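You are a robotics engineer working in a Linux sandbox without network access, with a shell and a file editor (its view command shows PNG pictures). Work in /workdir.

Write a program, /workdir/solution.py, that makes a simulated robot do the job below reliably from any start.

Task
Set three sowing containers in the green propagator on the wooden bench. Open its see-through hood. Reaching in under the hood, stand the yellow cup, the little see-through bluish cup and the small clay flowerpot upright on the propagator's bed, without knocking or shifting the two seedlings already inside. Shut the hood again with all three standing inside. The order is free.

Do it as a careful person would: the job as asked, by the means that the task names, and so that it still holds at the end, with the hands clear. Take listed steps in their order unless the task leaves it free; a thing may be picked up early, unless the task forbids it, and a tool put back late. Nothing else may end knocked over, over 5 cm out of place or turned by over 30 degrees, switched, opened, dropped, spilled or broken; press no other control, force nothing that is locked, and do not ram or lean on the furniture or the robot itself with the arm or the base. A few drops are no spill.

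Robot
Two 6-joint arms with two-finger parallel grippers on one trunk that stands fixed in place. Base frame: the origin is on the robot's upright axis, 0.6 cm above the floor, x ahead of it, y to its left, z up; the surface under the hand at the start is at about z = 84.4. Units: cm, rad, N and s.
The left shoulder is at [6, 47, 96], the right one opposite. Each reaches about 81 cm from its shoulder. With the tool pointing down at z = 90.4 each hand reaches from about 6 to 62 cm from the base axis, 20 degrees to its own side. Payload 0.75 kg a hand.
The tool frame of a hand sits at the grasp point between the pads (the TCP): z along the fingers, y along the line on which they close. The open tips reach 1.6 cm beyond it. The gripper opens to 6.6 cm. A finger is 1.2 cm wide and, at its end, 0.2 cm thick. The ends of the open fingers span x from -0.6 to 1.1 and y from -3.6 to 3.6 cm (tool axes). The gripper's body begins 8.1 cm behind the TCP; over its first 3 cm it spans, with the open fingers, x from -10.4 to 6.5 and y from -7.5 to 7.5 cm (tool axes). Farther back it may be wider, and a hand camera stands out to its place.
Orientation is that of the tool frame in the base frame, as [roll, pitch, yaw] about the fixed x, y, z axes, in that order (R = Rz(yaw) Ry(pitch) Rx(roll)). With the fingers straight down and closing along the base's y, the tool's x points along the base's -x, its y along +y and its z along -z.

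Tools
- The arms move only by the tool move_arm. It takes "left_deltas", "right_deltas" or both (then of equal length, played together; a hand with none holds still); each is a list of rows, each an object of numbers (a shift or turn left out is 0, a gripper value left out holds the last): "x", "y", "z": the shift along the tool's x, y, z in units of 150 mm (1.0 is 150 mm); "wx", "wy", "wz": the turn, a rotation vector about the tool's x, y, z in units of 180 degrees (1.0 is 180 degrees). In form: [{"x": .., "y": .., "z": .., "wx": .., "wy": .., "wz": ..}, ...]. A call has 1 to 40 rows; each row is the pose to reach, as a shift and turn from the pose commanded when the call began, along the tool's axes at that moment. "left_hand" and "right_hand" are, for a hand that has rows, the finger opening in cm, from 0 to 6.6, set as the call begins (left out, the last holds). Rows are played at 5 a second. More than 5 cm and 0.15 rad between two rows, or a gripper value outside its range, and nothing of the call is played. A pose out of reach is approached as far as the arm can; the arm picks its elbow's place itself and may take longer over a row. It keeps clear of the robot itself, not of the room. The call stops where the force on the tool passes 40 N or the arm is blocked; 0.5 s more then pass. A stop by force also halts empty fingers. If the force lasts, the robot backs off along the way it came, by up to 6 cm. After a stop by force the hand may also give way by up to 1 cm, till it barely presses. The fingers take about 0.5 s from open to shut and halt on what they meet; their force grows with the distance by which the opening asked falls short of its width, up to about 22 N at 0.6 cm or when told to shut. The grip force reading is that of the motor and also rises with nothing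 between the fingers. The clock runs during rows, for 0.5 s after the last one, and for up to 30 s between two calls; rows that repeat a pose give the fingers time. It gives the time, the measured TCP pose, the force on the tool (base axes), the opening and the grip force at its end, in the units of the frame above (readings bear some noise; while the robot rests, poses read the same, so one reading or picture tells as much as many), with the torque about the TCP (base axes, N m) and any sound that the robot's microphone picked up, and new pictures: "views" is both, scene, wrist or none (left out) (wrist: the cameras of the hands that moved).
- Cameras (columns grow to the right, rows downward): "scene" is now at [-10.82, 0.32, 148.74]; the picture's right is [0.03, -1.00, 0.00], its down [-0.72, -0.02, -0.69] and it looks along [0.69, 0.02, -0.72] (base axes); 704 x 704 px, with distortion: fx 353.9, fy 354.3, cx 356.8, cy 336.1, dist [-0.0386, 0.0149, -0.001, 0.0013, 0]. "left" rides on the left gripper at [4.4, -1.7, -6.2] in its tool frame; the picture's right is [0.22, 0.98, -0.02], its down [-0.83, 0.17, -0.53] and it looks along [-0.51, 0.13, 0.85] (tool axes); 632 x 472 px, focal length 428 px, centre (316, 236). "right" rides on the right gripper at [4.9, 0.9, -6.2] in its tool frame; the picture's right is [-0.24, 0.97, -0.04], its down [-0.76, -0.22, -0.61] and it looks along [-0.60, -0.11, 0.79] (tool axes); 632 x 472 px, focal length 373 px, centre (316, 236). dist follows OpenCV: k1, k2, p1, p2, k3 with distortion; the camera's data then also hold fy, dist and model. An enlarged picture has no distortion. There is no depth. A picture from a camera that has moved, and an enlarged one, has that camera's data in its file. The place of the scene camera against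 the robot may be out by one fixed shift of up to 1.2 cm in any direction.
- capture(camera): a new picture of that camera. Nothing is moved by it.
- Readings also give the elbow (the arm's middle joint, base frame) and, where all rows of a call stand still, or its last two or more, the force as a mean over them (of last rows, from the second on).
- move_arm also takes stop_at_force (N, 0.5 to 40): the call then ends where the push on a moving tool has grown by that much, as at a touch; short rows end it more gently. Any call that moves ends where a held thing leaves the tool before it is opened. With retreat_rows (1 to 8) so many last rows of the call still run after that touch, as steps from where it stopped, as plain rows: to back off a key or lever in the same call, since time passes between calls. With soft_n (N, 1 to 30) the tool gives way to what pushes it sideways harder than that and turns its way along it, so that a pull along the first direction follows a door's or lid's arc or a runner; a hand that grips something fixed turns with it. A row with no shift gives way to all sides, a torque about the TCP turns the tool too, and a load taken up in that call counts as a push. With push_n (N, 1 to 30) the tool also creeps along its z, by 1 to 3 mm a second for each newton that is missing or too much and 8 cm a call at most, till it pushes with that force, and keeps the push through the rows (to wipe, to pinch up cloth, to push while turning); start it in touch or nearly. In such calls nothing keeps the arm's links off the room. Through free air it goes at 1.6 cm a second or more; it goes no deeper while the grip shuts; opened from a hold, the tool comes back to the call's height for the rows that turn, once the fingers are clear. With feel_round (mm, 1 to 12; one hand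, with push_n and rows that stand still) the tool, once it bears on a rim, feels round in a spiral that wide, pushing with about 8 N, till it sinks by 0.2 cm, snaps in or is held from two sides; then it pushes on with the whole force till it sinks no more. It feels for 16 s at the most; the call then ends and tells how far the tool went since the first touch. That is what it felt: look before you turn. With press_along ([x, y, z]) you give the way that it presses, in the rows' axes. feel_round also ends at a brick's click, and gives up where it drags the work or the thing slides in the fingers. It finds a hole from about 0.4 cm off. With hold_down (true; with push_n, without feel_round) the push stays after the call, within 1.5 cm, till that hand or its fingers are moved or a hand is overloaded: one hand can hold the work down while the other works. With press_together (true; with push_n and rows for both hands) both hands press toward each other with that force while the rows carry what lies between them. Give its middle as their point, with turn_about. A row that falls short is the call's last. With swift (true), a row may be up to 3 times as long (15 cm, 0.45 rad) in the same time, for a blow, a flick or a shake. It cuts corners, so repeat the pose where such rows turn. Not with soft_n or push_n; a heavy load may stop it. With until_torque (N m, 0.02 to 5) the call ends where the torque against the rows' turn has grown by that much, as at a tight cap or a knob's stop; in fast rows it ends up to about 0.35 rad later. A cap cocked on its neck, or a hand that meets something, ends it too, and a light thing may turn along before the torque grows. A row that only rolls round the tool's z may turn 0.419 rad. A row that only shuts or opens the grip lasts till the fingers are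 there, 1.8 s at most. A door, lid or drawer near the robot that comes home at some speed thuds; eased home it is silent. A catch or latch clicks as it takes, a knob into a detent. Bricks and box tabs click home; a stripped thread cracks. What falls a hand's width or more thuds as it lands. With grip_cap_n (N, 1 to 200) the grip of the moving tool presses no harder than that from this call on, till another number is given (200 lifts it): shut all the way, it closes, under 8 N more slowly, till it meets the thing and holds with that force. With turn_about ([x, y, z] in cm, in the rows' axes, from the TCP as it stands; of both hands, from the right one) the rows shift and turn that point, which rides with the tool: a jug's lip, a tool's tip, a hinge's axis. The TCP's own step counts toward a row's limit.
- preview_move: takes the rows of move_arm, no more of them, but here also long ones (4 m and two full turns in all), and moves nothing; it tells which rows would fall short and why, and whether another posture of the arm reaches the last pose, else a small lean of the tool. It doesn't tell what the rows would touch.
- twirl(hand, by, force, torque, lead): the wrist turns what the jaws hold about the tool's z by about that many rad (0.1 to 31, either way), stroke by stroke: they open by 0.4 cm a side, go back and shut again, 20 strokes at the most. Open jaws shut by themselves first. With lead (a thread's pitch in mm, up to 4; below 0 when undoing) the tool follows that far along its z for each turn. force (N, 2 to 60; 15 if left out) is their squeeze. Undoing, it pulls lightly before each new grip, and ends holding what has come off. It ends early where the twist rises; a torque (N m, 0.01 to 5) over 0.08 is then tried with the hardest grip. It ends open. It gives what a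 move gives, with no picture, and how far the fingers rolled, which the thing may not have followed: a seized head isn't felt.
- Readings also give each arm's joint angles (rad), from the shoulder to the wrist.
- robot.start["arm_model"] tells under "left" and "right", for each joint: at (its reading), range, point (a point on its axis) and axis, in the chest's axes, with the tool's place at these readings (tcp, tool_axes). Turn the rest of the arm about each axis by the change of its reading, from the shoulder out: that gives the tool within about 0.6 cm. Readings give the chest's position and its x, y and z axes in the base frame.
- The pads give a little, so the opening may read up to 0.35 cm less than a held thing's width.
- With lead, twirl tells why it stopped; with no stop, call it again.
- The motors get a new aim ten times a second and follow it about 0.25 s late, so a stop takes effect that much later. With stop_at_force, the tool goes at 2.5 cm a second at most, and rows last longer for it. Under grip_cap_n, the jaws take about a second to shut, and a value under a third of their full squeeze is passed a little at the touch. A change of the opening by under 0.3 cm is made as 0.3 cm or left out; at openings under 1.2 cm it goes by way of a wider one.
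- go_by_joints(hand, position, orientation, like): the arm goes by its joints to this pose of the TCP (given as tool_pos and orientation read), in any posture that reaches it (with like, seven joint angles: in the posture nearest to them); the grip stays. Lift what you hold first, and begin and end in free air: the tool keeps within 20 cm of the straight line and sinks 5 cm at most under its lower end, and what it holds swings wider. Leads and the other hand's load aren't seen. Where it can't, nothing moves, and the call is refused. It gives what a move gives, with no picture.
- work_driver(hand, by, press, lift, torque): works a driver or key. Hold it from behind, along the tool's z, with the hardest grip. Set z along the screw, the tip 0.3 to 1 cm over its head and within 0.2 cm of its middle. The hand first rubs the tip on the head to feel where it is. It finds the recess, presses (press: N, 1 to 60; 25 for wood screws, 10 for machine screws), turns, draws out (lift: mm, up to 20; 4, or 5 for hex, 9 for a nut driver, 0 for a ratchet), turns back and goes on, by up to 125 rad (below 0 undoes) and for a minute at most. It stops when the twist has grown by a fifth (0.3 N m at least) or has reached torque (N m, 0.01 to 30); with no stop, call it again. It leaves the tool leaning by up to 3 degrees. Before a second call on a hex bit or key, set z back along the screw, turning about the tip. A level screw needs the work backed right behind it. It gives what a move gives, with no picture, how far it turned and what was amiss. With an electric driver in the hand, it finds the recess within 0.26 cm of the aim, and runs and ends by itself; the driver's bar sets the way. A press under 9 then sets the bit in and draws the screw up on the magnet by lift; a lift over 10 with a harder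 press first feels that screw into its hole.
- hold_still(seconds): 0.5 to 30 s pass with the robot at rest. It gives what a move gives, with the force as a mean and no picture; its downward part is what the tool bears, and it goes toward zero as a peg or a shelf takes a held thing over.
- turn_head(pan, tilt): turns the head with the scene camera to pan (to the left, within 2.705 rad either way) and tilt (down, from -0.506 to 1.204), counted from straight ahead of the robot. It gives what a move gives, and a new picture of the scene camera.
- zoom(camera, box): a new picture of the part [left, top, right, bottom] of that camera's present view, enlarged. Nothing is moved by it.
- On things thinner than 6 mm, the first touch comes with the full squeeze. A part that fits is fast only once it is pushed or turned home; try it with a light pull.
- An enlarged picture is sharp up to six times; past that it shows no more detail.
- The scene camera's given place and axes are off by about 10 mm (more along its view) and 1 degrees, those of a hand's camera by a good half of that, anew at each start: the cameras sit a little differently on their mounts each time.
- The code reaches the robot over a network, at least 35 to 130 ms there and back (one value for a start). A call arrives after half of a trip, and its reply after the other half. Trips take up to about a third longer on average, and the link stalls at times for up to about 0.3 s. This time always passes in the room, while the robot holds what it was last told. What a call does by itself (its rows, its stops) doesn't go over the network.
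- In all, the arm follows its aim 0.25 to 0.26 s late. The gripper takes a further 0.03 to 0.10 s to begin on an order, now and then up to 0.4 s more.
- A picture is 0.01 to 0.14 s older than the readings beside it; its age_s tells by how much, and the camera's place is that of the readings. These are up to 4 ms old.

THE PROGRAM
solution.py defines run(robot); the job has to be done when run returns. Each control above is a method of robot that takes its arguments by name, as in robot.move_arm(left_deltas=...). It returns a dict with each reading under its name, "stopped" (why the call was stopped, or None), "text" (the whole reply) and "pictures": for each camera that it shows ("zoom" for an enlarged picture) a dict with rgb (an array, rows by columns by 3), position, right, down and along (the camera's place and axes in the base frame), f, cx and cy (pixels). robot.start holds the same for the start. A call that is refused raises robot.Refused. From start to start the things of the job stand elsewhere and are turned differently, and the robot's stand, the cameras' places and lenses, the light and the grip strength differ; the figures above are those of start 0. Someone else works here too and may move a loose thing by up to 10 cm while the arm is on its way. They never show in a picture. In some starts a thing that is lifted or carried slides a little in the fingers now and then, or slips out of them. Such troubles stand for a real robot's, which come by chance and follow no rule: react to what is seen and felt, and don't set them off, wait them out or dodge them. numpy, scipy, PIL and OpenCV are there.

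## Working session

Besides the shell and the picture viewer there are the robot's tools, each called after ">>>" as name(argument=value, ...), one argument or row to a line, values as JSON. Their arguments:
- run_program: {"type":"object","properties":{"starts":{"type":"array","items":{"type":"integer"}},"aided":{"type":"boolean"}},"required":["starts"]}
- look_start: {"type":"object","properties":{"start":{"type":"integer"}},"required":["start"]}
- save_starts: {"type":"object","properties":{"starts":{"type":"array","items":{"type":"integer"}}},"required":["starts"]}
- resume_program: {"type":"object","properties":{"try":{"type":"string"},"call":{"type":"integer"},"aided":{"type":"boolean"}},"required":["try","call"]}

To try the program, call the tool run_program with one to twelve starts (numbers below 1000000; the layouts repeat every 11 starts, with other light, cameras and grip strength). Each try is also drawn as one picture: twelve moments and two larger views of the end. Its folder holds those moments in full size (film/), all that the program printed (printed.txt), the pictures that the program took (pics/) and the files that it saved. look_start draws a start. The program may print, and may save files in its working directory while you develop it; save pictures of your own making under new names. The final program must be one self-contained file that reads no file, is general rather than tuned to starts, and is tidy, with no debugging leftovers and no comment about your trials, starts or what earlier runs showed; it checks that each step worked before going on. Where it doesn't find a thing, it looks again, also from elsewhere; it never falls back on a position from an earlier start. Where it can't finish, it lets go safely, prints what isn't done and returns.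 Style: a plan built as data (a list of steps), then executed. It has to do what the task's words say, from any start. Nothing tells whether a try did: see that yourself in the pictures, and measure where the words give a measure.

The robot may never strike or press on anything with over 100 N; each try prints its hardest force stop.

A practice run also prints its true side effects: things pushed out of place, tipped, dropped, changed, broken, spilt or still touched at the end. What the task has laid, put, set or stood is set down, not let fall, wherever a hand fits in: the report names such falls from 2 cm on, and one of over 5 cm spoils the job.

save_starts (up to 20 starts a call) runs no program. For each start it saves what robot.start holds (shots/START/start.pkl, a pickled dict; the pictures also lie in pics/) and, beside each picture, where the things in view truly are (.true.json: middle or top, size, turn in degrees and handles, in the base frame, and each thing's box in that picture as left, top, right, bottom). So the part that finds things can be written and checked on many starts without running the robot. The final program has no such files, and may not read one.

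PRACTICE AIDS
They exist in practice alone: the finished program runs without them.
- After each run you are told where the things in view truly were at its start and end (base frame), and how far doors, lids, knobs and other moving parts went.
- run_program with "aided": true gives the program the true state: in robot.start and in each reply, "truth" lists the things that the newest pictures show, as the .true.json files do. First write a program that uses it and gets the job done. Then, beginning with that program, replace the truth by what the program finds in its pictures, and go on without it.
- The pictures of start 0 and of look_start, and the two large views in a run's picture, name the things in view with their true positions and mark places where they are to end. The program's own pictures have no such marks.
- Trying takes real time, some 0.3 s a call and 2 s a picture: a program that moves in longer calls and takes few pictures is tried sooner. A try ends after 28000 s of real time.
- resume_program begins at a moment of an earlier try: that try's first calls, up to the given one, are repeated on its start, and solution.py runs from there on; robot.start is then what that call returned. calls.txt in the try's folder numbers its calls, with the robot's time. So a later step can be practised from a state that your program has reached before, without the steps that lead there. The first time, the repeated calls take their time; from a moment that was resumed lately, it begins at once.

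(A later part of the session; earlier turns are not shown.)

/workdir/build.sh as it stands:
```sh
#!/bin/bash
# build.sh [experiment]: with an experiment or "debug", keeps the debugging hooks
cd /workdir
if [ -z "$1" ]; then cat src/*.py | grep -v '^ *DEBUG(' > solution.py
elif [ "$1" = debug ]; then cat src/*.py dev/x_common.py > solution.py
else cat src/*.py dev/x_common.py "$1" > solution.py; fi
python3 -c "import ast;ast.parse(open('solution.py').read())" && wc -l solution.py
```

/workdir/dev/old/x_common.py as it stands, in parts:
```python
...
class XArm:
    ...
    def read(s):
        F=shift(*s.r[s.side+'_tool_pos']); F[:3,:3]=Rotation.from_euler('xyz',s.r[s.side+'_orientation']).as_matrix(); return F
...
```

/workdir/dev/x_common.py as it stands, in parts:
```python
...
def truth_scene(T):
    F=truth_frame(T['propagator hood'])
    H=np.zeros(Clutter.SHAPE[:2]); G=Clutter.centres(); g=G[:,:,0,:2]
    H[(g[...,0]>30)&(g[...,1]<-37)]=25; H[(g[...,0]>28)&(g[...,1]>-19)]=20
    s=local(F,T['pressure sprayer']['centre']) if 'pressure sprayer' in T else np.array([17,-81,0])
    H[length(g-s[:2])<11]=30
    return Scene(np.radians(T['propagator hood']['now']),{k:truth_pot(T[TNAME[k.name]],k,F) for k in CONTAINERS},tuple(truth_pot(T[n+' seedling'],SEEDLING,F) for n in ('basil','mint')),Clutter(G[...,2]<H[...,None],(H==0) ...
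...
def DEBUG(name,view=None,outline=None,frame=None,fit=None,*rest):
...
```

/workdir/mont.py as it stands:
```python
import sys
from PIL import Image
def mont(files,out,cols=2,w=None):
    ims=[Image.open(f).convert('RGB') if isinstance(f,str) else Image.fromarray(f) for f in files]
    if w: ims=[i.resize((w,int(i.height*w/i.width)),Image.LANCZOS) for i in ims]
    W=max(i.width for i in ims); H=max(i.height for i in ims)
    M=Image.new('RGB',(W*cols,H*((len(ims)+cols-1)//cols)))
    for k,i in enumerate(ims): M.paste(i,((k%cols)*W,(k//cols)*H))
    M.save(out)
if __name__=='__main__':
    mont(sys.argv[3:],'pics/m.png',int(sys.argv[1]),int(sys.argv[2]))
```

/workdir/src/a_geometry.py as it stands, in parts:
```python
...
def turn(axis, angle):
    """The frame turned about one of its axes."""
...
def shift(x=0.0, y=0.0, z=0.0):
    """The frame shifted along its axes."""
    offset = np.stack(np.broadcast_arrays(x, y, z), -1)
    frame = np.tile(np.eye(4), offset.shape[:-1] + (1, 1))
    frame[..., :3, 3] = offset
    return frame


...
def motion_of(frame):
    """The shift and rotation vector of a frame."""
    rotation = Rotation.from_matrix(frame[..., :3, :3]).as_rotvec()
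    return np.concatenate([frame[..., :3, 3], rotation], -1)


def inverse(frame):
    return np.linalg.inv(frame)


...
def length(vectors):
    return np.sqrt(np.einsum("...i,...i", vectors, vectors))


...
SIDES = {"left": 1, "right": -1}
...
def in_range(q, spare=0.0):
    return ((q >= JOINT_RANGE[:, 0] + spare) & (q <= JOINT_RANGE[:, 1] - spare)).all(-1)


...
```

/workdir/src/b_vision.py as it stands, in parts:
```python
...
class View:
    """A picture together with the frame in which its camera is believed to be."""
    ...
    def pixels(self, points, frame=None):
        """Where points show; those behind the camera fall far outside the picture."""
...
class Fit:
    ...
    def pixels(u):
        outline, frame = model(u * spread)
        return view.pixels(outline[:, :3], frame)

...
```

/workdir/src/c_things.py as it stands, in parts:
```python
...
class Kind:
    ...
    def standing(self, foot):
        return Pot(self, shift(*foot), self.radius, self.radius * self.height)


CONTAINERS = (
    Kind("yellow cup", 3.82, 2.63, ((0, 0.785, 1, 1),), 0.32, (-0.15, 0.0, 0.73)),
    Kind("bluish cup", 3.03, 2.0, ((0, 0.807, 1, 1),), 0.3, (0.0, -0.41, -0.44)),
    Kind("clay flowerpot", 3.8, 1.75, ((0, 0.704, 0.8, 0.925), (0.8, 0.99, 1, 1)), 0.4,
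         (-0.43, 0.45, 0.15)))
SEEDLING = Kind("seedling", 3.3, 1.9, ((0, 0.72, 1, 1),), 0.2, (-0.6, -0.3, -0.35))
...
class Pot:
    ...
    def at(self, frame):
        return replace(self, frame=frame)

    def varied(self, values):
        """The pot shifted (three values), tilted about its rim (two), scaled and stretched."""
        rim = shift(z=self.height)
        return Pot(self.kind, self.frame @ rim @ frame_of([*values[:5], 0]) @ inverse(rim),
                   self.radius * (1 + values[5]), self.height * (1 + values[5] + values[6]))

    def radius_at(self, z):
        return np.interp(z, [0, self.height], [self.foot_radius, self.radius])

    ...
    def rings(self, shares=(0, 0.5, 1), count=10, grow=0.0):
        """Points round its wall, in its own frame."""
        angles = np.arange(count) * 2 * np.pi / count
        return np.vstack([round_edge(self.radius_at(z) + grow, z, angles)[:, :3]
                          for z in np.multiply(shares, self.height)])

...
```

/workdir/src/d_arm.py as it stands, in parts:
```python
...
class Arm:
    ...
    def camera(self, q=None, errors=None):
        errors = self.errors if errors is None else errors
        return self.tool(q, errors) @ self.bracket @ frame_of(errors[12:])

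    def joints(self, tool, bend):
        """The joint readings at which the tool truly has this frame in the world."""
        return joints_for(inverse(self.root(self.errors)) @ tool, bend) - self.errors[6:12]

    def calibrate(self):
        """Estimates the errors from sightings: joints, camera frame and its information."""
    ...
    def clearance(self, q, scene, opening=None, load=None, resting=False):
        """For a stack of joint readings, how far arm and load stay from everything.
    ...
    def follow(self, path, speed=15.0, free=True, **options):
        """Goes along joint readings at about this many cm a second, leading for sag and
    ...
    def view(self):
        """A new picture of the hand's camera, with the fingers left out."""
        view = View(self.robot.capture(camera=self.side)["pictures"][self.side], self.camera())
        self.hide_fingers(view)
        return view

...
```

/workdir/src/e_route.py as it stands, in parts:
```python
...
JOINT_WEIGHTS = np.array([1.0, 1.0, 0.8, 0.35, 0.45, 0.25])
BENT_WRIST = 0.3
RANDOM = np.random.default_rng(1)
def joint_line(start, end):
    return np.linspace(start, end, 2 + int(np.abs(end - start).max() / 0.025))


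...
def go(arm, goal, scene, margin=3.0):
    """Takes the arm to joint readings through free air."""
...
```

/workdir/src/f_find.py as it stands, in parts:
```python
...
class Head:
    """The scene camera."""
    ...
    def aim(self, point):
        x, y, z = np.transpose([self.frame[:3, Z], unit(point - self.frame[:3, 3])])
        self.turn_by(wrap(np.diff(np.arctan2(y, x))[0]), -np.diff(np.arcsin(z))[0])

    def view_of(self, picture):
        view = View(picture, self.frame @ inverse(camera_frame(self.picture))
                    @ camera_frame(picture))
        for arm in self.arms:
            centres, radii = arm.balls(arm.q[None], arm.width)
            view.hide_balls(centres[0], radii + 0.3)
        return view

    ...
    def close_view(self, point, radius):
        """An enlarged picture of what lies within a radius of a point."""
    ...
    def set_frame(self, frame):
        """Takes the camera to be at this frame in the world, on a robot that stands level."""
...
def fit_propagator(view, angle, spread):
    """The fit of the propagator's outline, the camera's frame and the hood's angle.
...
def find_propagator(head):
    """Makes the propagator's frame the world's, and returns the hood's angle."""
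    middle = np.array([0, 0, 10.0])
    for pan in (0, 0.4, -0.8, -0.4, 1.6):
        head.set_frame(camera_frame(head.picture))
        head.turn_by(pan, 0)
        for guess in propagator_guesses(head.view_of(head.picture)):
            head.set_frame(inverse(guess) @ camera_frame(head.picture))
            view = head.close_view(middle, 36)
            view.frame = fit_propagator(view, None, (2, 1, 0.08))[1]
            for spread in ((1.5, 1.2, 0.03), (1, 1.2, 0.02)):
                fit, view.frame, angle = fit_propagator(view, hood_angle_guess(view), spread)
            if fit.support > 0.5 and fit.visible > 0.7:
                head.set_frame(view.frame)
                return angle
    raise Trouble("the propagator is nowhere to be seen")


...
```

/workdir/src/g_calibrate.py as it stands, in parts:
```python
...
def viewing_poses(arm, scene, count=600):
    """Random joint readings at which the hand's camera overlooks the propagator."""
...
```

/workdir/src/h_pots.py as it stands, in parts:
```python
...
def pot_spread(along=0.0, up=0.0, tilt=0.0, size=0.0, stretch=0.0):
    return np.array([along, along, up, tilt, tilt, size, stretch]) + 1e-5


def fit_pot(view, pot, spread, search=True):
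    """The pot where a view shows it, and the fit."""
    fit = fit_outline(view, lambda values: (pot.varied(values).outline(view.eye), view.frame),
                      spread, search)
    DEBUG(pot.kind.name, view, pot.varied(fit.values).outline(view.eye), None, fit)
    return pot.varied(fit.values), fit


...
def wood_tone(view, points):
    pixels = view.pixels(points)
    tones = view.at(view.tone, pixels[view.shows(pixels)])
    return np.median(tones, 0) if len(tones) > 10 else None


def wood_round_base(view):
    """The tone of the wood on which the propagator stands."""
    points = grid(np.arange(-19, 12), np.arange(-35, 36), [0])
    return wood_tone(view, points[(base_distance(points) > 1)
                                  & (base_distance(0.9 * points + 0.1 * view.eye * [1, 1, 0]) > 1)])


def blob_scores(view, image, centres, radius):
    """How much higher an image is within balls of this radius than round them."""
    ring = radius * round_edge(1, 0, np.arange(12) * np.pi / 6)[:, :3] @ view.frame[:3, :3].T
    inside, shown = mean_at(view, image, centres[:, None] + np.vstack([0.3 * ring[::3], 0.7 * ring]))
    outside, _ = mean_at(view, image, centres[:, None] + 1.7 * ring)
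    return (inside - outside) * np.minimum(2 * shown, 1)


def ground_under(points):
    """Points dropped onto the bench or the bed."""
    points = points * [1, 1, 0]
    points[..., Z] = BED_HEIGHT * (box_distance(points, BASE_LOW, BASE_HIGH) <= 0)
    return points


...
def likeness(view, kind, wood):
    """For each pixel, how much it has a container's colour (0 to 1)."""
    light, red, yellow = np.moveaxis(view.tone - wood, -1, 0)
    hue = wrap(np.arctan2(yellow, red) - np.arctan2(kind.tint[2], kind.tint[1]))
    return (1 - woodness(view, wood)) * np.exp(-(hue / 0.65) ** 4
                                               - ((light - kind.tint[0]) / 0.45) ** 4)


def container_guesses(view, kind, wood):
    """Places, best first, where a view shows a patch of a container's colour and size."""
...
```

```bash
cd /workdir && sed -i 's/fit.visible > 0.7/fit.visible > 0.5/' src/f_find.py && python3 - <<'EOF'
p='/workdir/src/c_things.py'; s=open(p).read()
s=s.replace('''    def varied(self, values):''','''    def lying(self, ground, heading):
        """The pot on its side, with its middle over a point of the ground."""
        taper = np.arctan2(self.radius - self.foot_radius, self.height)
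        return self.at(shift(*ground) @ shift(z=self.radius_at(self.height / 2)) @ turn(Z, heading)
                       @ turn(Y, np.pi / 2 - taper) @ shift(z=-self.height / 2))

    def varied(self, values):''')
open(p,'w').write(s)
EOF
cat >> src/h_pots.py <<'EOF'
def overlap(view, image, pot):
    """How well a pot's silhouette agrees with the high part of an image (0 to 1)."""
    hull = cv2.convexHull(np.int32(np.clip(view.pixels(pot.rings(count=24)), -9000, 9000)))
    inside, near = np.zeros((2,) + image.shape, np.uint8)
    cv2.fillConvexPoly(inside, hull, 1)
    cv2.polylines(near, [hull], True, 1, 1 + int(0.3 * np.sqrt(inside.sum())))
    inside, near = inside > view.hidden, (near > inside) & (view.hidden == 0)
    return image[inside].sum() / (inside.sum() + image[near].sum() + 100)


def examine(view, pot, wood):
    """Makes out a container that is near its believed place, upright or on its side.

    Returns how sure that is (0 to 1) and the pot.
    """
    image = likeness(view, pot.kind, wood)

    def judged(guess, spread):
        found, fit = fit_pot(view, guess, spread)
        DEBUG('overlap', round(overlap(view, image, found), 2))
        return fit.support * overlap(view, image, found) * min(2 * fit.visible, 1), found

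    results = [judged(pot, pot_spread(1.5, size=0.06))]
    if results[0][0] < SURE:
        lying = [pot.lying(ground_under(pot.foot), heading) for heading in np.arange(20) * np.pi / 10]
        lying.sort(key=lambda guess: -overlap(view, image, guess))
        results += [judged(guess, [0.1, 1.5, 1.5, 0.2, 0.02, 0.04, 0.001]) for guess in lying[:4]]
    return max(results, key=lambda result: result[0])


SURE = 0.55


def seedling_scores(view, feet):
    """How much a view shows a dark, dull patch of a pot's size over each place on the bed."""
    bed = wood_tone(view, feet)
    if bed is None:
        return np.zeros(len(feet))
    light, red, yellow = np.moveaxis(view.tone - bed, -1, 0)
    dull = np.clip((red - yellow / 2) / 0.1, 0, 1) * np.clip(0.7 - light / 0.1, 0, 1)
    return blob_scores(view, dull, feet + [0, 0, 3.2], SEEDLING.radius)


EOF
cat > dev/exp2.py <<'EOF'
PARKED=np.array([1.57,-1.05,2.75,0,.6,0])
def keep(v): return dict(pic=v.picture,frame=v.frame,hidden=v.hidden)
_init=View.__init__
def _i(s,p,f): _init(s,p,f); s.picture=p
View.__init__=_i
def overview_poses(arm,scene,point,count=600):
    b=lambda l,h:RANDOM.uniform(l,h,count)
    C=shift(*point)@turn(Z,b(-np.pi,np.pi))@turn(Y,b(.8,1.5))@shift(x=-b(28,42))@turn(Y,np.pi/2)@turn(Z,b(-np.pi,np.pi))@turn(X,-.2)
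    q=arm.joints(C@inverse(arm.bracket),1); ok=(q[:,4]>BENT_WRIST)&in_range(q,.1)&(arm.clearance(q,scene)>6)
    return q[ok],C[ok]
def run(robot):
    T={t['name']:t for t in robot.start['truth']}; sc,stand=truth_scene(T); F=inverse(stand); out=dict(T=T)
    arms=[Arm(robot,s) for s in SIDES]; arms[0].other,arms[1].other=arms[::-1]; head=Head(robot,arms)
    for a in arms:
        P=PARKED*[SIDES[a.side],1,1,1,1,1]; up=np.array([0,-.75,1.7,0,1.9,0]); way=[a.q,up,up+P*[1,0,0,0,0,0],P]
        a.follow(np.vstack([joint_line(x,y) for x,y in zip(way,way[1:])]),20)
    ang=find_propagator(head); print('angle',np.degrees([ang,sc.hood_angle]),'stand err',motion_of(inverse(stand)@head.stand),'mount',motion_of(head.mount))
    head.aim(np.array([0,-25,0.])); v=head.close_view(np.array([0,0,10.]),36); fit,fr,ang=fit_propagator(v,ang,(.7,.7,.01)); head.set_frame(fr); v.frame=fr; out['prop']=keep(v)
    print('angle',np.degrees([ang,sc.hood_angle]),'stand err',motion_of(inverse(stand)@head.stand),'mount',motion_of(head.mount))
    wide=head.view_of(head.picture); out['wide']=keep(wide); wood=wood_round_base(wide)
    for k in CONTAINERS:
        for f,s in container_guesses(wide,k,wood):
            g=k.standing(f); v=head.close_view(g.middle,11); q,p=examine(v,g,wood); t=sc.containers[k]; out.setdefault(k.name,[]).append((f,keep(v)))
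            print('POT',k.name,'%.2f %.2f'%(s,q),p.foot-t.foot,'dr %.2f dh %.2f'%(p.radius-t.radius,p.height-t.height))
            if q>SURE: break
    views=[]; _v=Arm.view
    def vv(s): v=_v(s); views.append((s,s.q,v)); return v
    Arm.view=vv
    for a in arms:
        if len(viewing_poses(a,sc))<3: continue
        calibrate(a,sc); print('cal',a.errors)
        for k in CONTAINERS:
            t=sc.containers[k]; q,C=overview_poses(a,sc,t.middle)
            if not len(q): continue
            go(a,q[np.argmin(C[:,2,2]+.1*length((q-a.q)*JOINT_WEIGHTS))],sc,5); p,fit=fit_pot(a.view(),t,pot_spread(.7,size=.03))
            print('WRIST',a.side,k.name,p.foot-t.foot,'dr %.2f dh %.2f'%(p.radius-t.radius,p.height-t.height))
        go(a,PARKED*[SIDES[a.side],1,1,1,1,1],sc,5)
    for a,q,v in views: v.frame=a.camera(q)
    out['wrist']=[keep(v) for a,q,v in views]; pickle.dump(out,open('out.pkl','wb'))
EOF
./build.sh dev/exp2.py
```

```text
1344 solution.py
```

>>> run_program(
  starts=[1,3,7,48],
  aided=true,
)

```text
start 1: the program crashed; ended at 52 s after 17 calls; force stops 0; side effects: none; picture: runs/011_start1/film.png
truly, at the start (base frame, cm): propagator hood middle [36.7, 74.3, 99.8], turned to -0.0 degrees (shut 0.0, open 48.0); dosing cup middle [39.0, 48.2, 87.9], turned 149.0 degrees; propagator bed top [36.9, 74.3, 89.8], turned -83.0 degrees; yellow drinking cup middle [61.7, 34.7, 89.9], turned 15.0 degrees; small clay flowerpot middle [72.4, 53.2, 88.1], turned 165.0 degrees; basil seedling middle [31.5, 89.8, 93.1], turned 83.0 degrees; mint seedling middle [33.4, 78.3, 93.1], turned -16.0 degrees; limewash pot middle [42.9, -56.9, 87.8], turned -83.0 degrees; bean seed tub middle [46.5, -37.3, 89.8], turned -83.0 degrees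; label drawer middle [36.3, 44.8, 71.2], slid to 0.0 (shut 0.0, open 28.8)
truly, at the end (base frame, cm): propagator hood middle [36.7, 74.3, 99.8], turned to -0.0 degrees (shut 0.0, open 48.0); dosing cup middle [39.0, 48.2, 87.9], turned 149.0 degrees; propagator bed top [36.9, 74.3, 89.8], turned -83.0 degrees; yellow drinking cup middle [61.7, 34.7, 89.9], turned 15.0 degrees; small clay flowerpot middle [72.4, 53.2, 88.1], turned 165.0 degrees; basil seedling middle [31.5, 89.8, 93.1], turned 83.0 degrees; mint seedling middle [33.4, 78.3, 93.1], turned -16.0 degrees; seed drawer middle [31.3, 85.7, 71.2], slid to 0.0 (shut 0.0, open 28.8)
truly, parts that move: propagator hood turns from 0 (shut) to 48 (open) degrees: -0 at the start, -0 to -0 on the way, -0 at the end; label drawer slides from 0 (shut) to 288 (open) mm: 0 at the start, 0 to 0 on the way, 0 at the end; propagator switch turns from 0 (shut) to 40 (open) degrees: -0 at the start, -0 to -0 on the way, -0 at the end; seed drawer slides from 0 (shut) to 288 (open) mm: 0 at the start, 0 to 0 on the way, 0 at the end
0.   -0.01]
  #007 propagator 0.52 0.46 [ 1.   -4.32  1.17  0.02  0.01  0.   -0.    0.  ]
  #008 propagator 0.39 0.55 [-0.1  -0.92  0.71 -0.    0.    0.   -0.    0.01]
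  #009 propagator 0.40 0.54 [ 0.04 -0.28  0.38  0.    0.   -0.    0.   -0.  ]
  #010 propagator 0.28 1.00 [ 1.61 -0.53 -0.41 -0.06  0.    0.    0.01  0.  ]
  #011 propagator 0.26 1.00 [ 0.16 -0.15 -0.27  0.01  0.   -0.    0.   -0.01]
  #012 propagator 0.25 1.00 [ 0.03 -0.12 -0.18  0.    0.    0.    0.   -0.01]
  #013 propagator 0.29 1.00 [ 2.09 -2.52 -0.73 -0.02 -0.01  0.01  0.01  0.  ]
  #014 propagator 0.24 1.00 [-0.7  -0.92  0.55 -0.01 -0.    0.    0.   -0.  ]
  #015 propagator 0.22 1.00 [-0.18 -0.25  0.01 -0.    0.   -0.    0.    0.  ]
  #016 propagator 0.37 1.00 [-0.61  5.8   0.58  0.05  0.   -0.01 -0.01  0.  ]
  #017 propagator 0.33 0.95 [-0.31  0.06  0.41  0.01  0.   -0.    0.    0.  ]
  #018 propagator 0.33 0.95 [-0.21  0.02  0.24  0.    0.   -0.    0.    0.  ]
  #019 propagator 0.31 1.00 [ 0.28  0.24  0.74  0.11  0.01 -0.01  0.01  0.  ]
  #020 propagator 0.25 1.00 [ 0.19  0.31 -0.13  0.   -0.   -0.    0.   -0.01]
  #021 propagator 0.26 1.00 [-0.09 -0.39  0.02 -0.   -0.   -0.    0.   -0.01]
  #022 propagator 0.43 1.00 [ 3.4   3.05 -0.56  0.03 -0.01 -0.02  0.01  0.  ]
  #023 propagator 0.35 1.00 [-0.42  0.32  0.15  0.01  0.    0.   -0.   -0.03]
  #024 propagator 0.33 1.00 [ 0.2  -0.05 -0.1  -0.01 -0.    0.    0.    0.  ]
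  #025 propagator 0.56 0.46 [ 0.85 -3.47  0.35 -0.05 -0.    0.01 -0.    0.  ]
  #026 propagator 0.35 0.55 [-0.14 -1.64  0.73 -0.    0.01  0.   -0.   -0.01]
  #027 propagator 0.36 0.54 [-0.43 -0.72  0.86 -0.   -0.    0.   -0.01  0.03]
  #028 propagator 0.28 0.70 [ 4.34  0.06  0.68 -0.05  0.01  0.01 -0.    0.  ]
  #029 propagator 0.24 0.85 [ 0.16 -0.03 -0.    0.    0.   -0.    0.   -0.  ]
  #030 propagator 0.25 0.85 [ 0.07 -0.03  0.02  0.    0.   -0.    0.   -0.  ]
Traceback (most recent call last):
  File "solution.py", line 1322, in run
    ang=find_propagator(head); print('angle',np.degrees([ang,sc.hood_angle]),'stand err',motion_of(inverse(stand)@head.stand),'mount',motion_of(head.mount))
  File "solution.py", line 1093, in find_propagator
    raise Trouble("the propagator is nowhere to be seen")
<run_path>.Trouble: the propagator is nowhere to be seen

start 3: the program ran to its end; ended at 105 s after 36 calls; force stops 0; side effects: none; picture: runs/011_start3/film.png
truly, at the start (base frame, cm): propagator hood middle [53.7, 53.4, 101.4], turned to 9.4 degrees (shut 0.0, open 48.0); dosing cup middle [48.7, 29.8, 87.3], turned 108.0 degrees; propagator bed top [52.2, 53.6, 89.4], turned -96.0 degrees; yellow drinking cup middle [64.5, 17.4, 89.3], turned -166.0 degrees; small clay flowerpot middle [71.0, 28.8, 87.6], turned 165.0 degrees; basil seedling middle [52.0, 64.5, 92.5], turned 71.0 degrees; mint seedling middle [53.7, 53.2, 92.5], turned -11.0 degrees; bean seed tub middle [36.2, -57.4, 89.4], turned -96.0 degrees; sprayer vent button middle [56.3, -27.4, 106.1], slid to -0.0 (shut 0.0, open 0.5); sprayer plunger middle [61.3, -27.9, 111.5], slid to -0.0 (shut 0.0, open 10.0); propagator switch middle [39.0, 69.1, 86.7], turned to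 -0.0 degrees (shut 0.0, open 40.0); limewash pot middle [28.2, -75.6, 87.4], turned -96.0 degrees; pressure sprayer middle [60.5, -28.8, 96.1], turned -96.0 degrees; flour scoop middle [55.7, -63.5, 86.4], turned -96.0 degrees
truly, at the end (base frame, cm): propagator hood middle [53.7, 53.4, 101.4], turned to 9.4 degrees (shut 0.0, open 48.0); dosing cup middle [48.7, 29.8, 87.3], turned 108.0 degrees; propagator bed top [52.2, 53.6, 89.4], turned -96.0 degrees; yellow drinking cup middle [64.5, 17.4, 89.3], turned -166.0 degrees; small clay flowerpot middle [71.0, 28.8, 87.6], turned 165.0 degrees; basil seedling middle [52.0, 64.5, 92.5], turned 71.0 degrees; mint seedling middle [53.7, 53.2, 92.5], turned -11.0 degrees; propagator switch middle [39.0, 69.1, 86.7], turned to -0.0 degrees (shut 0.0, open 40.0); washer drawer middle [36.1, -57.0, 70.8], slid to 0.0 (shut 0.0, open 28.8)
truly, parts that move: propagator hood turns from 0 (shut) to 48 (open) degrees: 9.4 at the start, 9.4 to 9.4 on the way, 9.4 at the end; sprayer vent button slides from 0 (shut) to 5 (open) mm: -0 at the start, -0 to -0 on the way, -0 at the end; sprayer plunger slides from 0 (shut) to 100 (open) mm: -0 at the start, -0 to -0 on the way, -0 at the end; propagator switch turns from 0 (shut) to 40 (open) degrees: -0 at the start, -0 to -0 on the way, -0 at the end; washer drawer slides from 0 (shut) to 288 (open) mm: 0 at the start, 0 to 0 on the way, 0 at the end; label drawer slides from 0 (shut) to 288 (open) mm: 0 at the start, 0 to 0 on the way, 0 at the end; seed drawer slides from 0 (shut) to 288 (open) mm: 0 at the start, 0 to 0 on the way, 0 at the end; polisher brush wheel turns from 0 (shut) to 360 (open) degrees: 0 at the start, 0 to 0 on the way, 0 at the end
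    0.05] dr 0.22 dh 0.45
  #065 clay flowerpot 0.59 1.00 [-2.02 -1.14 -0.   -0.   -0.   -0.01 -0.  ]
  # overlap 0.0
  #067 clay flowerpot 0.56 1.00 [ 0.01  0.07 -1.82 -0.34 -0.01 -0.01  0.  ]
  # overlap 0.0
  #069 clay flowerpot 0.58 1.00 [ 0.01 -0.4  -1.84 -0.03 -0.01 -0.01 -0.  ]
  # overlap 0.0
  #071 clay flowerpot 0.53 1.00 [ 0.01 -0.7  -2.19  0.27  0.01 -0.02 -0.  ]
  # overlap 0.0
  #073 clay flowerpot 0.41 1.00 [ 0.01 -0.58 -0.18  0.17  0.01 -0.17 -0.  ]
  # overlap 0.0
POT clay flowerpot 1.45 0.00 [-2.39 -2.53  0.05] dr 0.08 dh 0.11
  #075 clay flowerpot 0.39 1.00 [ 1.63 -0.97  0.    0.   -0.   -0.1  -0.  ]
  # overlap 0.0
  #077 clay flowerpot 0.41 1.00 [-0.01  2.5  -0.08 -0.14  0.   -0.03 -0.  ]
  # overlap 0.0
  #079 clay flowerpot 0.45 1.00 [ 0.   -0.75  1.09 -0.25  0.   -0.1  -0.  ]
  # overlap 0.0
  #081 clay flowerpot 0.45 1.00 [-0.   -2.07  0.77  0.06  0.   -0.09 -0.  ]
  # overlap 0.0
  #083 clay flowerpot 0.38 1.00 [-0.01 -1.99  1.54  0.1   0.   -0.    0.  ]
  # overlap 0.0
POT clay flowerpot 0.62 0.00 [27.26 23.64  0.05] dr -0.27 dh -0.49
  #085 clay flowerpot 0.33 1.00 [-2.36  1.02 -0.    0.   -0.   -0.02 -0.  ]
  # overlap 0.0
  #087 clay flowerpot 0.40 1.00 [-0.    3.08 -2.05 -0.33 -0.01  0.03  0.  ]
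  # overlap 0.0
  #089 clay flowerpot 0.42 1.00 [-0.    2.78 -0.76 -0.05  0.01  0.02 -0.  ]
  # overlap 0.0
  #091 clay flowerpot 0.43 1.00 [ 0.    1.89 -0.28  0.25  0.01  0.02 -0.  ]
  # overlap 0.0
  #093 clay flowerpot 0.43 1.00 [ 0.    0.96 -0.01  0.56 -0.    0.02  0.  ]
  # overlap 0.0
POT clay flowerpot 0.45 0.00 [24.27 38.63  0.05] dr 0.01 dh -0.01
  #095 sighting 0.71 0.43 [-2.56  2.55  4.57  0.   -0.01  0.01]
  #096 sighting 0.70 0.80 [-0.45 -0.44  0.62 -0.03 -0.02 -0.02]
  #097 sighting 0.66 0.66 [-0.08  0.54 -0.17  0.01 -0.01 -0.  ]
  #098 sighting 0.65 0.66 [ 0.05  0.07 -0.1   0.   -0.   -0.  ]
  #099 sighting 0.70 0.72 [ 0.13 -0.12 -0.03 -0.    0.    0.  ]
  #100 sighting 0.68 0.64 [-0.04  0.03  0.08  0.    0.   -0.  ]
cal [ 4.93 -1.55  0.98 -0.    0.    0.02  0.    0.   -0.01 -0.    0.01  0.01 -0.19  0.1   0.6   0.   -0.    0.  ]
  #101 yellow cup 0.92 1.00 [-0.11 -0.08  0.    0.    0.    0.01  0.  ]
WRIST left yellow cup [-0.11 -0.08  0.  ] dr 0.02 dh 0.05
  #102 bluish cup 0.82 1.00 [-0.14  0.06  0.   -0.    0.    0.01  0.  ]
WRIST left bluish cup [-0.14  0.06  0.  ] dr 0.03 dh 0.06
  #103 clay flowerpot 0.71 1.00 [-0.21  0.03  0.    0.    0.    0.01  0.  ]
WRIST left clay flowerpot [-0.21  0.03  0.  ] dr 0.04 dh 0.06

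start 7: the program ran to its end; ended at 160 s after 54 calls; force stops 0; side effects: none; picture: runs/011_start7/film.png
truly, at the start (base frame, cm): propagator hood middle [50.7, 10.4, 100.9], turned to -0.0 degrees (shut 0.0, open 48.0); dosing cup middle [34.7, -15.5, 88.9], turned 46.0 degrees; propagator bed top [50.9, 10.4, 90.9], turned -96.0 degrees; yellow drinking cup middle [30.0, -47.2, 90.8], turned 122.0 degrees; small clay flowerpot middle [52.1, -23.0, 89.4], turned 68.0 degrees; basil seedling middle [53.5, 21.3, 94.0], turned -174.0 degrees; mint seedling middle [52.0, 7.3, 94.0], turned 4.0 degrees; sprayer vent button middle [37.2, -77.8, 107.6], slid to -0.0 (shut 0.0, open 0.5); sprayer plunger middle [42.2, -78.3, 113.0], slid to -0.0 (shut 0.0, open 10.0); propagator switch middle [37.7, 25.9, 88.3], turned to -0.0 degrees (shut 0.0, open 40.0); pressure sprayer middle [41.4, -79.2, 97.7], turned -96.0 degrees; sprayer thumb button middle [41.3, -87.3, 109.7], slid to -0.0 (shut 0.0, open 0.5)
truly, at the end (base frame, cm): propagator hood middle [50.7, 10.4, 100.9], turned to -0.0 degrees (shut 0.0, open 48.0); dosing cup middle [34.7, -15.5, 88.9], turned 46.0 degrees; propagator bed top [50.9, 10.4, 90.9], turned -96.0 degrees; yellow drinking cup middle [30.0, -47.2, 90.8], turned 122.0 degrees; small clay flowerpot middle [52.1, -23.0, 89.4], turned 68.0 degrees; basil seedling middle [53.5, 21.3, 94.0], turned -174.0 degrees; mint seedling middle [52.0, 7.3, 94.0], turned 4.0 degrees; sprayer vent button middle [37.2, -77.8, 107.6], slid to -0.0 (shut 0.0, open 0.5); pressure sprayer middle [41.4, -79.2, 97.7], turned -96.0 degrees; sprayer plunger middle [42.2, -78.3, 113.0], slid to -0.0 (shut 0.0, open 10.0);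 sprayer thumb button middle [41.3, -87.3, 109.7], slid to -0.0 (shut 0.0, open 0.5); pot drawer middle [39.2, -59.2, 72.3], slid to 0.0 (shut 0.0, open 28.8); bean seed tub middle [34.8, -100.5, 91.0], turned -96.0 degrees
truly, parts that move: propagator hood turns from 0 (shut) to 48 (open) degrees: -0 at the start, -0 to -0 on the way, -0 at the end; sprayer vent button slides from 0 (shut) to 5 (open) mm: -0 at the start, -0 to -0 on the way, -0 at the end; sprayer plunger slides from 0 (shut) to 100 (open) mm: -0 at the start, -0 to -0 on the way, -0 at the end; propagator switch turns from 0 (shut) to 40 (open) degrees: -0 at the start, -0 to -0 on the way, -0 at the end; sprayer thumb button slides from 0 (shut) to 5 (open) mm: -0 at the start, -0 to -0 on the way, -0 at the end; pot drawer slides from 0 (shut) to 288 (open) mm: 0 at the start, 0 to 0 on the way, 0 at the end; seed drawer slides from 0 (shut) to 288 (open) mm: 0 at the start, 0 to 0 on the way, 0 at the end; label drawer slides from 0 (shut) to 288 (open) mm: 0 at the start, 0 to 0 on the way, 0 at the end
0 [-0.02  0.5   2.2   0.03  0.    0.04  0.  ]
  # overlap 0.0
  #081 clay flowerpot 0.34 1.00 [-0.01  0.87  3.76 -0.08  0.   -0.11  0.  ]
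  # overlap 0.0
  #083 clay flowerpot 0.40 1.00 [-0.01 -0.65  1.54 -0.51 -0.   -0.05 -0.  ]
  # overlap 0.0
POT clay flowerpot 0.80 0.00 [37.86 32.41  3.03] dr 0.01 dh 0.02
  #085 clay flowerpot 0.37 1.00 [ 1.28  1.64  0.   -0.   -0.   -0.01 -0.  ]
  # overlap 0.0
  #087 clay flowerpot 0.39 1.00 [-0.    0.08  0.98  0.    0.01 -0.03 -0.  ]
  # overlap 0.0
  #089 clay flowerpot 0.45 1.00 [-0.   -0.97  2.08  0.18  0.   -0.13 -0.  ]
  # overlap 0.0
  #091 clay flowerpot 0.40 1.00 [-0.    1.64  1.01  0.    0.    0.03 -0.  ]
  # overlap 0.0
  #093 clay flowerpot 0.35 1.00 [-0.    2.36  2.9  -0.01  0.01 -0.02  0.  ]
  # overlap 0.0
POT clay flowerpot 0.75 0.00 [37.33 45.05  2.83] dr -0.04 dh -0.07
  #095 sighting 0.57 0.75 [-2.16 -3.35  1.27 -0.04  0.    0.01]
  #096 sighting 0.69 0.71 [ 0.33 -0.69 -0.31 -0.    0.01 -0.02]
  #097 sighting 0.64 0.62 [ 0.62  0.46 -0.06  0.01 -0.01 -0.01]
  #098 sighting 0.71 0.86 [-0.19 -0.19 -0.07 -0.01  0.    0.01]
  #099 sighting 0.70 0.90 [-0.11 -0.08 -0.13 -0.    0.01  0.  ]
  #100 sighting 0.67 0.84 [-0.15 -0.02  0.01 -0.    0.01  0.  ]
cal [ 3.84 -1.08  0.17 -0.    0.01 -0.01 -0.    0.   -0.    0.02  0.03 -0.    0.06 -0.15  0.24 -0.   -0.   -0.  ]
  #101 bluish cup 0.58 1.00 [-0.21  0.05 -0.   -0.   -0.   -0.01 -0.  ]
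WRIST left bluish cup [-0.21  0.05 -0.  ] dr -0.02 dh -0.03
  #102 clay flowerpot 0.81 1.00 [-0.12 -0.04 -0.    0.   -0.   -0.01 -0.  ]
WRIST left clay flowerpot [-0.12 -0.04 -0.  ] dr -0.02 dh -0.04
  #103 sighting 0.67 0.90 [0.8  3.48 0.59 0.01 0.01 0.  ]
  #104 sighting 0.68 0.83 [-0.74 -0.31  0.22  0.    0.01 -0.02]
  #105 sighting 0.69 0.78 [-0.34 -0.41 -0.12 -0.01  0.01  0.  ]
  #106 sighting 0.68 0.69 [-0.18 -0.1   0.01 -0.01  0.   -0.  ]
  #107 sighting 0.62 0.75 [-0.08 -0.17  0.03  0.   -0.   -0.  ]
  #108 sighting 0.67 0.76 [ 0.16 -0.08  0.05 -0.   -0.    0.  ]
cal [ 3.43 -1.34  0.21 -0.   -0.   -0.01 -0.    0.01  0.    0.02  0.   -0.02 -0.38 -0.23 -0.13  0.   -0.    0.  ]
  #109 yellow cup 0.72 1.00 [ 0.33 -0.04 -0.   -0.   -0.   -0.06 -0.  ]
WRIST right yellow cup [ 0.33 -0.04 -0.  ] dr -0.22 dh -0.58
  #110 bluish cup 0.85 1.00 [ 0.12  0.21  0.    0.   -0.    0.01 -0.  ]
WRIST right bluish cup [0.12 0.21 0.  ] dr 0.03 dh 0.05
  #111 clay flowerpot 0.87 1.00 [-0.06  0.11  0.   -0.   -0.    0.01  0.  ]
WRIST right clay flowerpot [-0.06  0.11  0.  ] dr 0.04 dh 0.07

start 48: the program crashed; ended at 52 s after 17 calls; force stops 0; side effects: none; picture: runs/011_start48/film.png
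truly, at the start (base frame, cm): propagator hood middle [46.0, 68.8, 102.1], turned to 6.2 degrees (shut 0.0, open 48.0); dosing cup middle [44.9, 43.5, 88.8], turned 147.0 degrees; propagator bed top [45.1, 68.8, 90.7], turned -92.0 degrees; yellow drinking cup middle [52.3, 28.9, 90.9], turned -36.0 degrees; small clay flowerpot middle [74.3, 41.1, 89.1], turned 2.0 degrees; basil seedling middle [50.4, 79.0, 93.8], turned 12.0 degrees; mint seedling middle [38.1, 70.6, 93.8], turned -41.0 degrees; bean seed tub middle [36.9, -43.0, 90.7], turned -92.0 degrees; limewash pot middle [30.2, -61.7, 88.7], turned -92.0 degrees; sprayer thumb button middle [58.9, -20.8, 109.4], slid to -0.0 (shut 0.0, open 0.5); flour scoop middle [56.7, -47.7, 87.8], turned -92.0 degrees; limewash brush middle [51.6, -64.5, 86.4], turned -2.0 degrees; sprayer vent button middle [54.2, -11.6, 107.4], slid to -0.0 (shut 0.0, open 0.5); washer drawer middle [36.8, -42.6, 72.1], slid to 0.0 (shut 0.0, open 28.8)
truly, at the end (base frame, cm): propagator hood middle [46.0, 68.8, 102.1], turned to 6.2 degrees (shut 0.0, open 48.0); dosing cup middle [44.9, 43.5, 88.8], turned 147.0 degrees; propagator bed top [45.1, 68.8, 90.7], turned -92.0 degrees; yellow drinking cup middle [52.3, 28.9, 90.9], turned -36.0 degrees; small clay flowerpot middle [74.3, 41.1, 89.1], turned 2.0 degrees; basil seedling middle [50.4, 79.0, 93.8], turned 12.0 degrees; mint seedling middle [38.1, 70.6, 93.8], turned -41.0 degrees; propagator switch middle [30.9, 83.4, 88.0], turned to -0.0 degrees (shut 0.0, open 40.0)
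truly, parts that move: propagator hood turns from 0 (shut) to 48 (open) degrees: 6.2 at the start, 6.2 to 6.2 on the way, 6.2 at the end; sprayer thumb button slides from 0 (shut) to 5 (open) mm: -0 at the start, -0 to -0 on the way, -0 at the end; sprayer vent button slides from 0 (shut) to 5 (open) mm: -0 at the start, -0 to -0 on the way, -0 at the end; washer drawer slides from 0 (shut) to 288 (open) mm: 0 at the start, 0 to 0 on the way, 0 at the end; propagator switch turns from 0 (shut) to 40 (open) degrees: -0 at the start, -0 to -0 on the way, -0 at the end
0.   -0.01]
  #007 propagator 0.34 0.89 [ 2.54 -0.05 -1.48 -0.   -0.01 -0.    0.    0.  ]
  #008 propagator 0.28 0.95 [ 0.17  0.23  0.27 -0.   -0.    0.   -0.   -0.01]
  #009 propagator 0.28 0.96 [-0.54  0.48  0.4  -0.01 -0.01  0.   -0.01 -0.01]
  #010 propagator 0.69 1.00 [-2.02  3.93  1.16 -0.04  0.01 -0.03  0.02  0.  ]
  #011 propagator 0.49 1.00 [ 0.24 -0.08  0.19  0.   -0.   -0.    0.   -0.  ]
  #012 propagator 0.47 1.00 [-0.01  0.11  0.74 -0.   -0.01  0.    0.   -0.01]
  #013 propagator 0.68 1.00 [-1.92 -2.59  0.33  0.05  0.   -0.    0.    0.  ]
  #014 propagator 0.49 1.00 [-0.06 -0.18  0.38  0.   -0.   -0.    0.   -0.02]
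  #015 propagator 0.47 1.00 [ 0.06  0.03 -0.32  0.    0.   -0.    0.   -0.01]
  #016 propagator 0.31 1.00 [-2.66 -0.01 -1.8  -0.   -0.01  0.01 -0.01  0.  ]
  #017 propagator 0.28 0.99 [-0.15 -0.13 -0.11  0.    0.   -0.    0.   -0.  ]
  #018 propagator 0.28 0.99 [ 0.05 -0.13 -0.23  0.    0.   -0.    0.   -0.  ]
  #019 propagator 0.51 1.00 [ 2.29  1.13 -1.82  0.14 -0.   -0.01  0.    0.  ]
  #020 propagator 0.44 1.00 [ 0.08  0.03 -0.76  0.    0.01  0.   -0.   -0.  ]
  #021 propagator 0.44 1.00 [-0.04 -0.08 -0.22  0.    0.   -0.    0.    0.03]
  #022 propagator 0.46 0.48 [ 1.25 -1.8  -0.39 -0.08 -0.    0.01 -0.    0.  ]
  #023 propagator 0.39 0.34 [ 0.35  0.27 -0.08  0.    0.    0.   -0.    0.  ]
  #024 propagator 0.41 0.34 [ 0.41  0.23 -0.05 -0.    0.    0.   -0.    0.01]
  #025 propagator 0.36 0.53 [-0.09 -0.02 -0.18 -0.01  0.   -0.    0.    0.  ]
  #026 propagator 0.25 0.74 [ 0.2   0.75 -0.21 -0.   -0.   -0.    0.   -0.01]
  #027 propagator 0.26 0.74 [ 0.07  0.31 -0.27 -0.    0.   -0.    0.   -0.01]
  #028 propagator 0.35 0.77 [ 1.48  1.26  0.74  0.12  0.01  0.   -0.01  0.  ]
  #029 propagator 0.33 0.77 [-1.54  0.73  0.78 -0.   -0.01  0.01 -0.01  0.02]
  #030 propagator 0.34 0.77 [-0.08  0.03  0.    0.   -0.    0.   -0.   -0.  ]
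Traceback (most recent call last):
  File "solution.py", line 1322, in run
    ang=find_propagator(head); print('angle',np.degrees([ang,sc.hood_angle]),'stand err',motion_of(inverse(stand)@head.stand),'mount',motion_of(head.mount))
  File "solution.py", line 1093, in find_propagator
    raise Trouble("the propagator is nowhere to be seen")
<run_path>.Trouble: the propagator is nowhere to be seen
```

```bash
cd /workdir; grep -h 'angle\|POT' runs/011_start{3,7}/printed.txt | cut -c1-200 | head -30; python3 mont.py 3 640 runs/011_start1/d009*.jpg runs/011_start48/d012*.jpg runs/011_start3/d004*.jpg runs/011_start7/d004*.jpg runs/011_start3/d005*.jpg runs/011_start7/d109*.jpg
```

```text
angle [3.86 9.4 ] stand err [-5.24  1.39 -0.79  0.    0.   -0.01] mount [-0.   -0.    0.    0.    0.01 -0.01]
angle [3.75 9.4 ] stand err [-5.63  1.68 -1.04  0.    0.   -0.01] mount [ 0.   -0.   -0.    0.    0.02 -0.02]
POT yellow cup 1.30 0.00 [-2.57 -2.73  0.05] dr 0.06 dh 0.12
POT yellow cup 1.02 0.00 [ 35.44 -60.28   0.05] dr 0.11 dh 0.26
POT yellow cup 0.57 0.00 [ 35.02 -47.55   0.05] dr 0.18 dh 0.45
POT bluish cup 1.11 0.00 [-3.45 -2.59  0.05] dr 0.03 dh 0.06
POT bluish cup 0.89 0.00 [ 36.8  -17.08   0.05] dr -0.25 dh -0.49
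POT bluish cup 0.88 0.00 [ 43.57 -44.5    0.05] dr 0.22 dh 0.45
POT clay flowerpot 1.45 0.00 [-2.39 -2.53  0.05] dr 0.08 dh 0.11
POT clay flowerpot 0.62 0.00 [27.26 23.64  0.05] dr -0.27 dh -0.49
POT clay flowerpot 0.45 0.00 [24.27 38.63  0.05] dr 0.01 dh -0.01
angle [23.37 -0.  ] stand err [-3.29  1.37  0.12  0.    0.    0.  ] mount [ 0.    0.    0.    0.    0.01 -0.02]
angle [22.59 -0.  ] stand err [-3.42  1.26  0.08  0.    0.    0.  ] mount [-0.   -0.   -0.    0.    0.01 -0.01]
POT yellow cup 1.47 0.00 [-3.42 -0.3  -0.  ] dr 0.06 dh 0.08
POT yellow cup 0.05 0.00 [ 32.94 -44.57  -0.  ] dr 0.18 dh 0.40
POT yellow cup 0.00 0.00 [40.81 26.02  0.  ] dr 0.02 dh -0.01
POT bluish cup 1.44 0.00 [-3.28  0.06 -0.05] dr -0.01 dh -0.01
POT bluish cup 0.81 0.26 [42.3   8.49  2.21] dr -0.08 dh -0.16
POT bluish cup 0.72 0.00 [ 13.11 -57.97  -0.05] dr -0.02 dh -0.04
POT clay flowerpot 1.50 0.00 [-3.01 -0.16 -0.05] dr 0.03 dh 0.06
POT clay flowerpot 0.80 0.00 [37.86 32.41  3.03] dr 0.01 dh 0.02
POT clay flowerpot 0.75 0.00 [37.33 45.05  2.83] dr -0.04 dh -0.07
```

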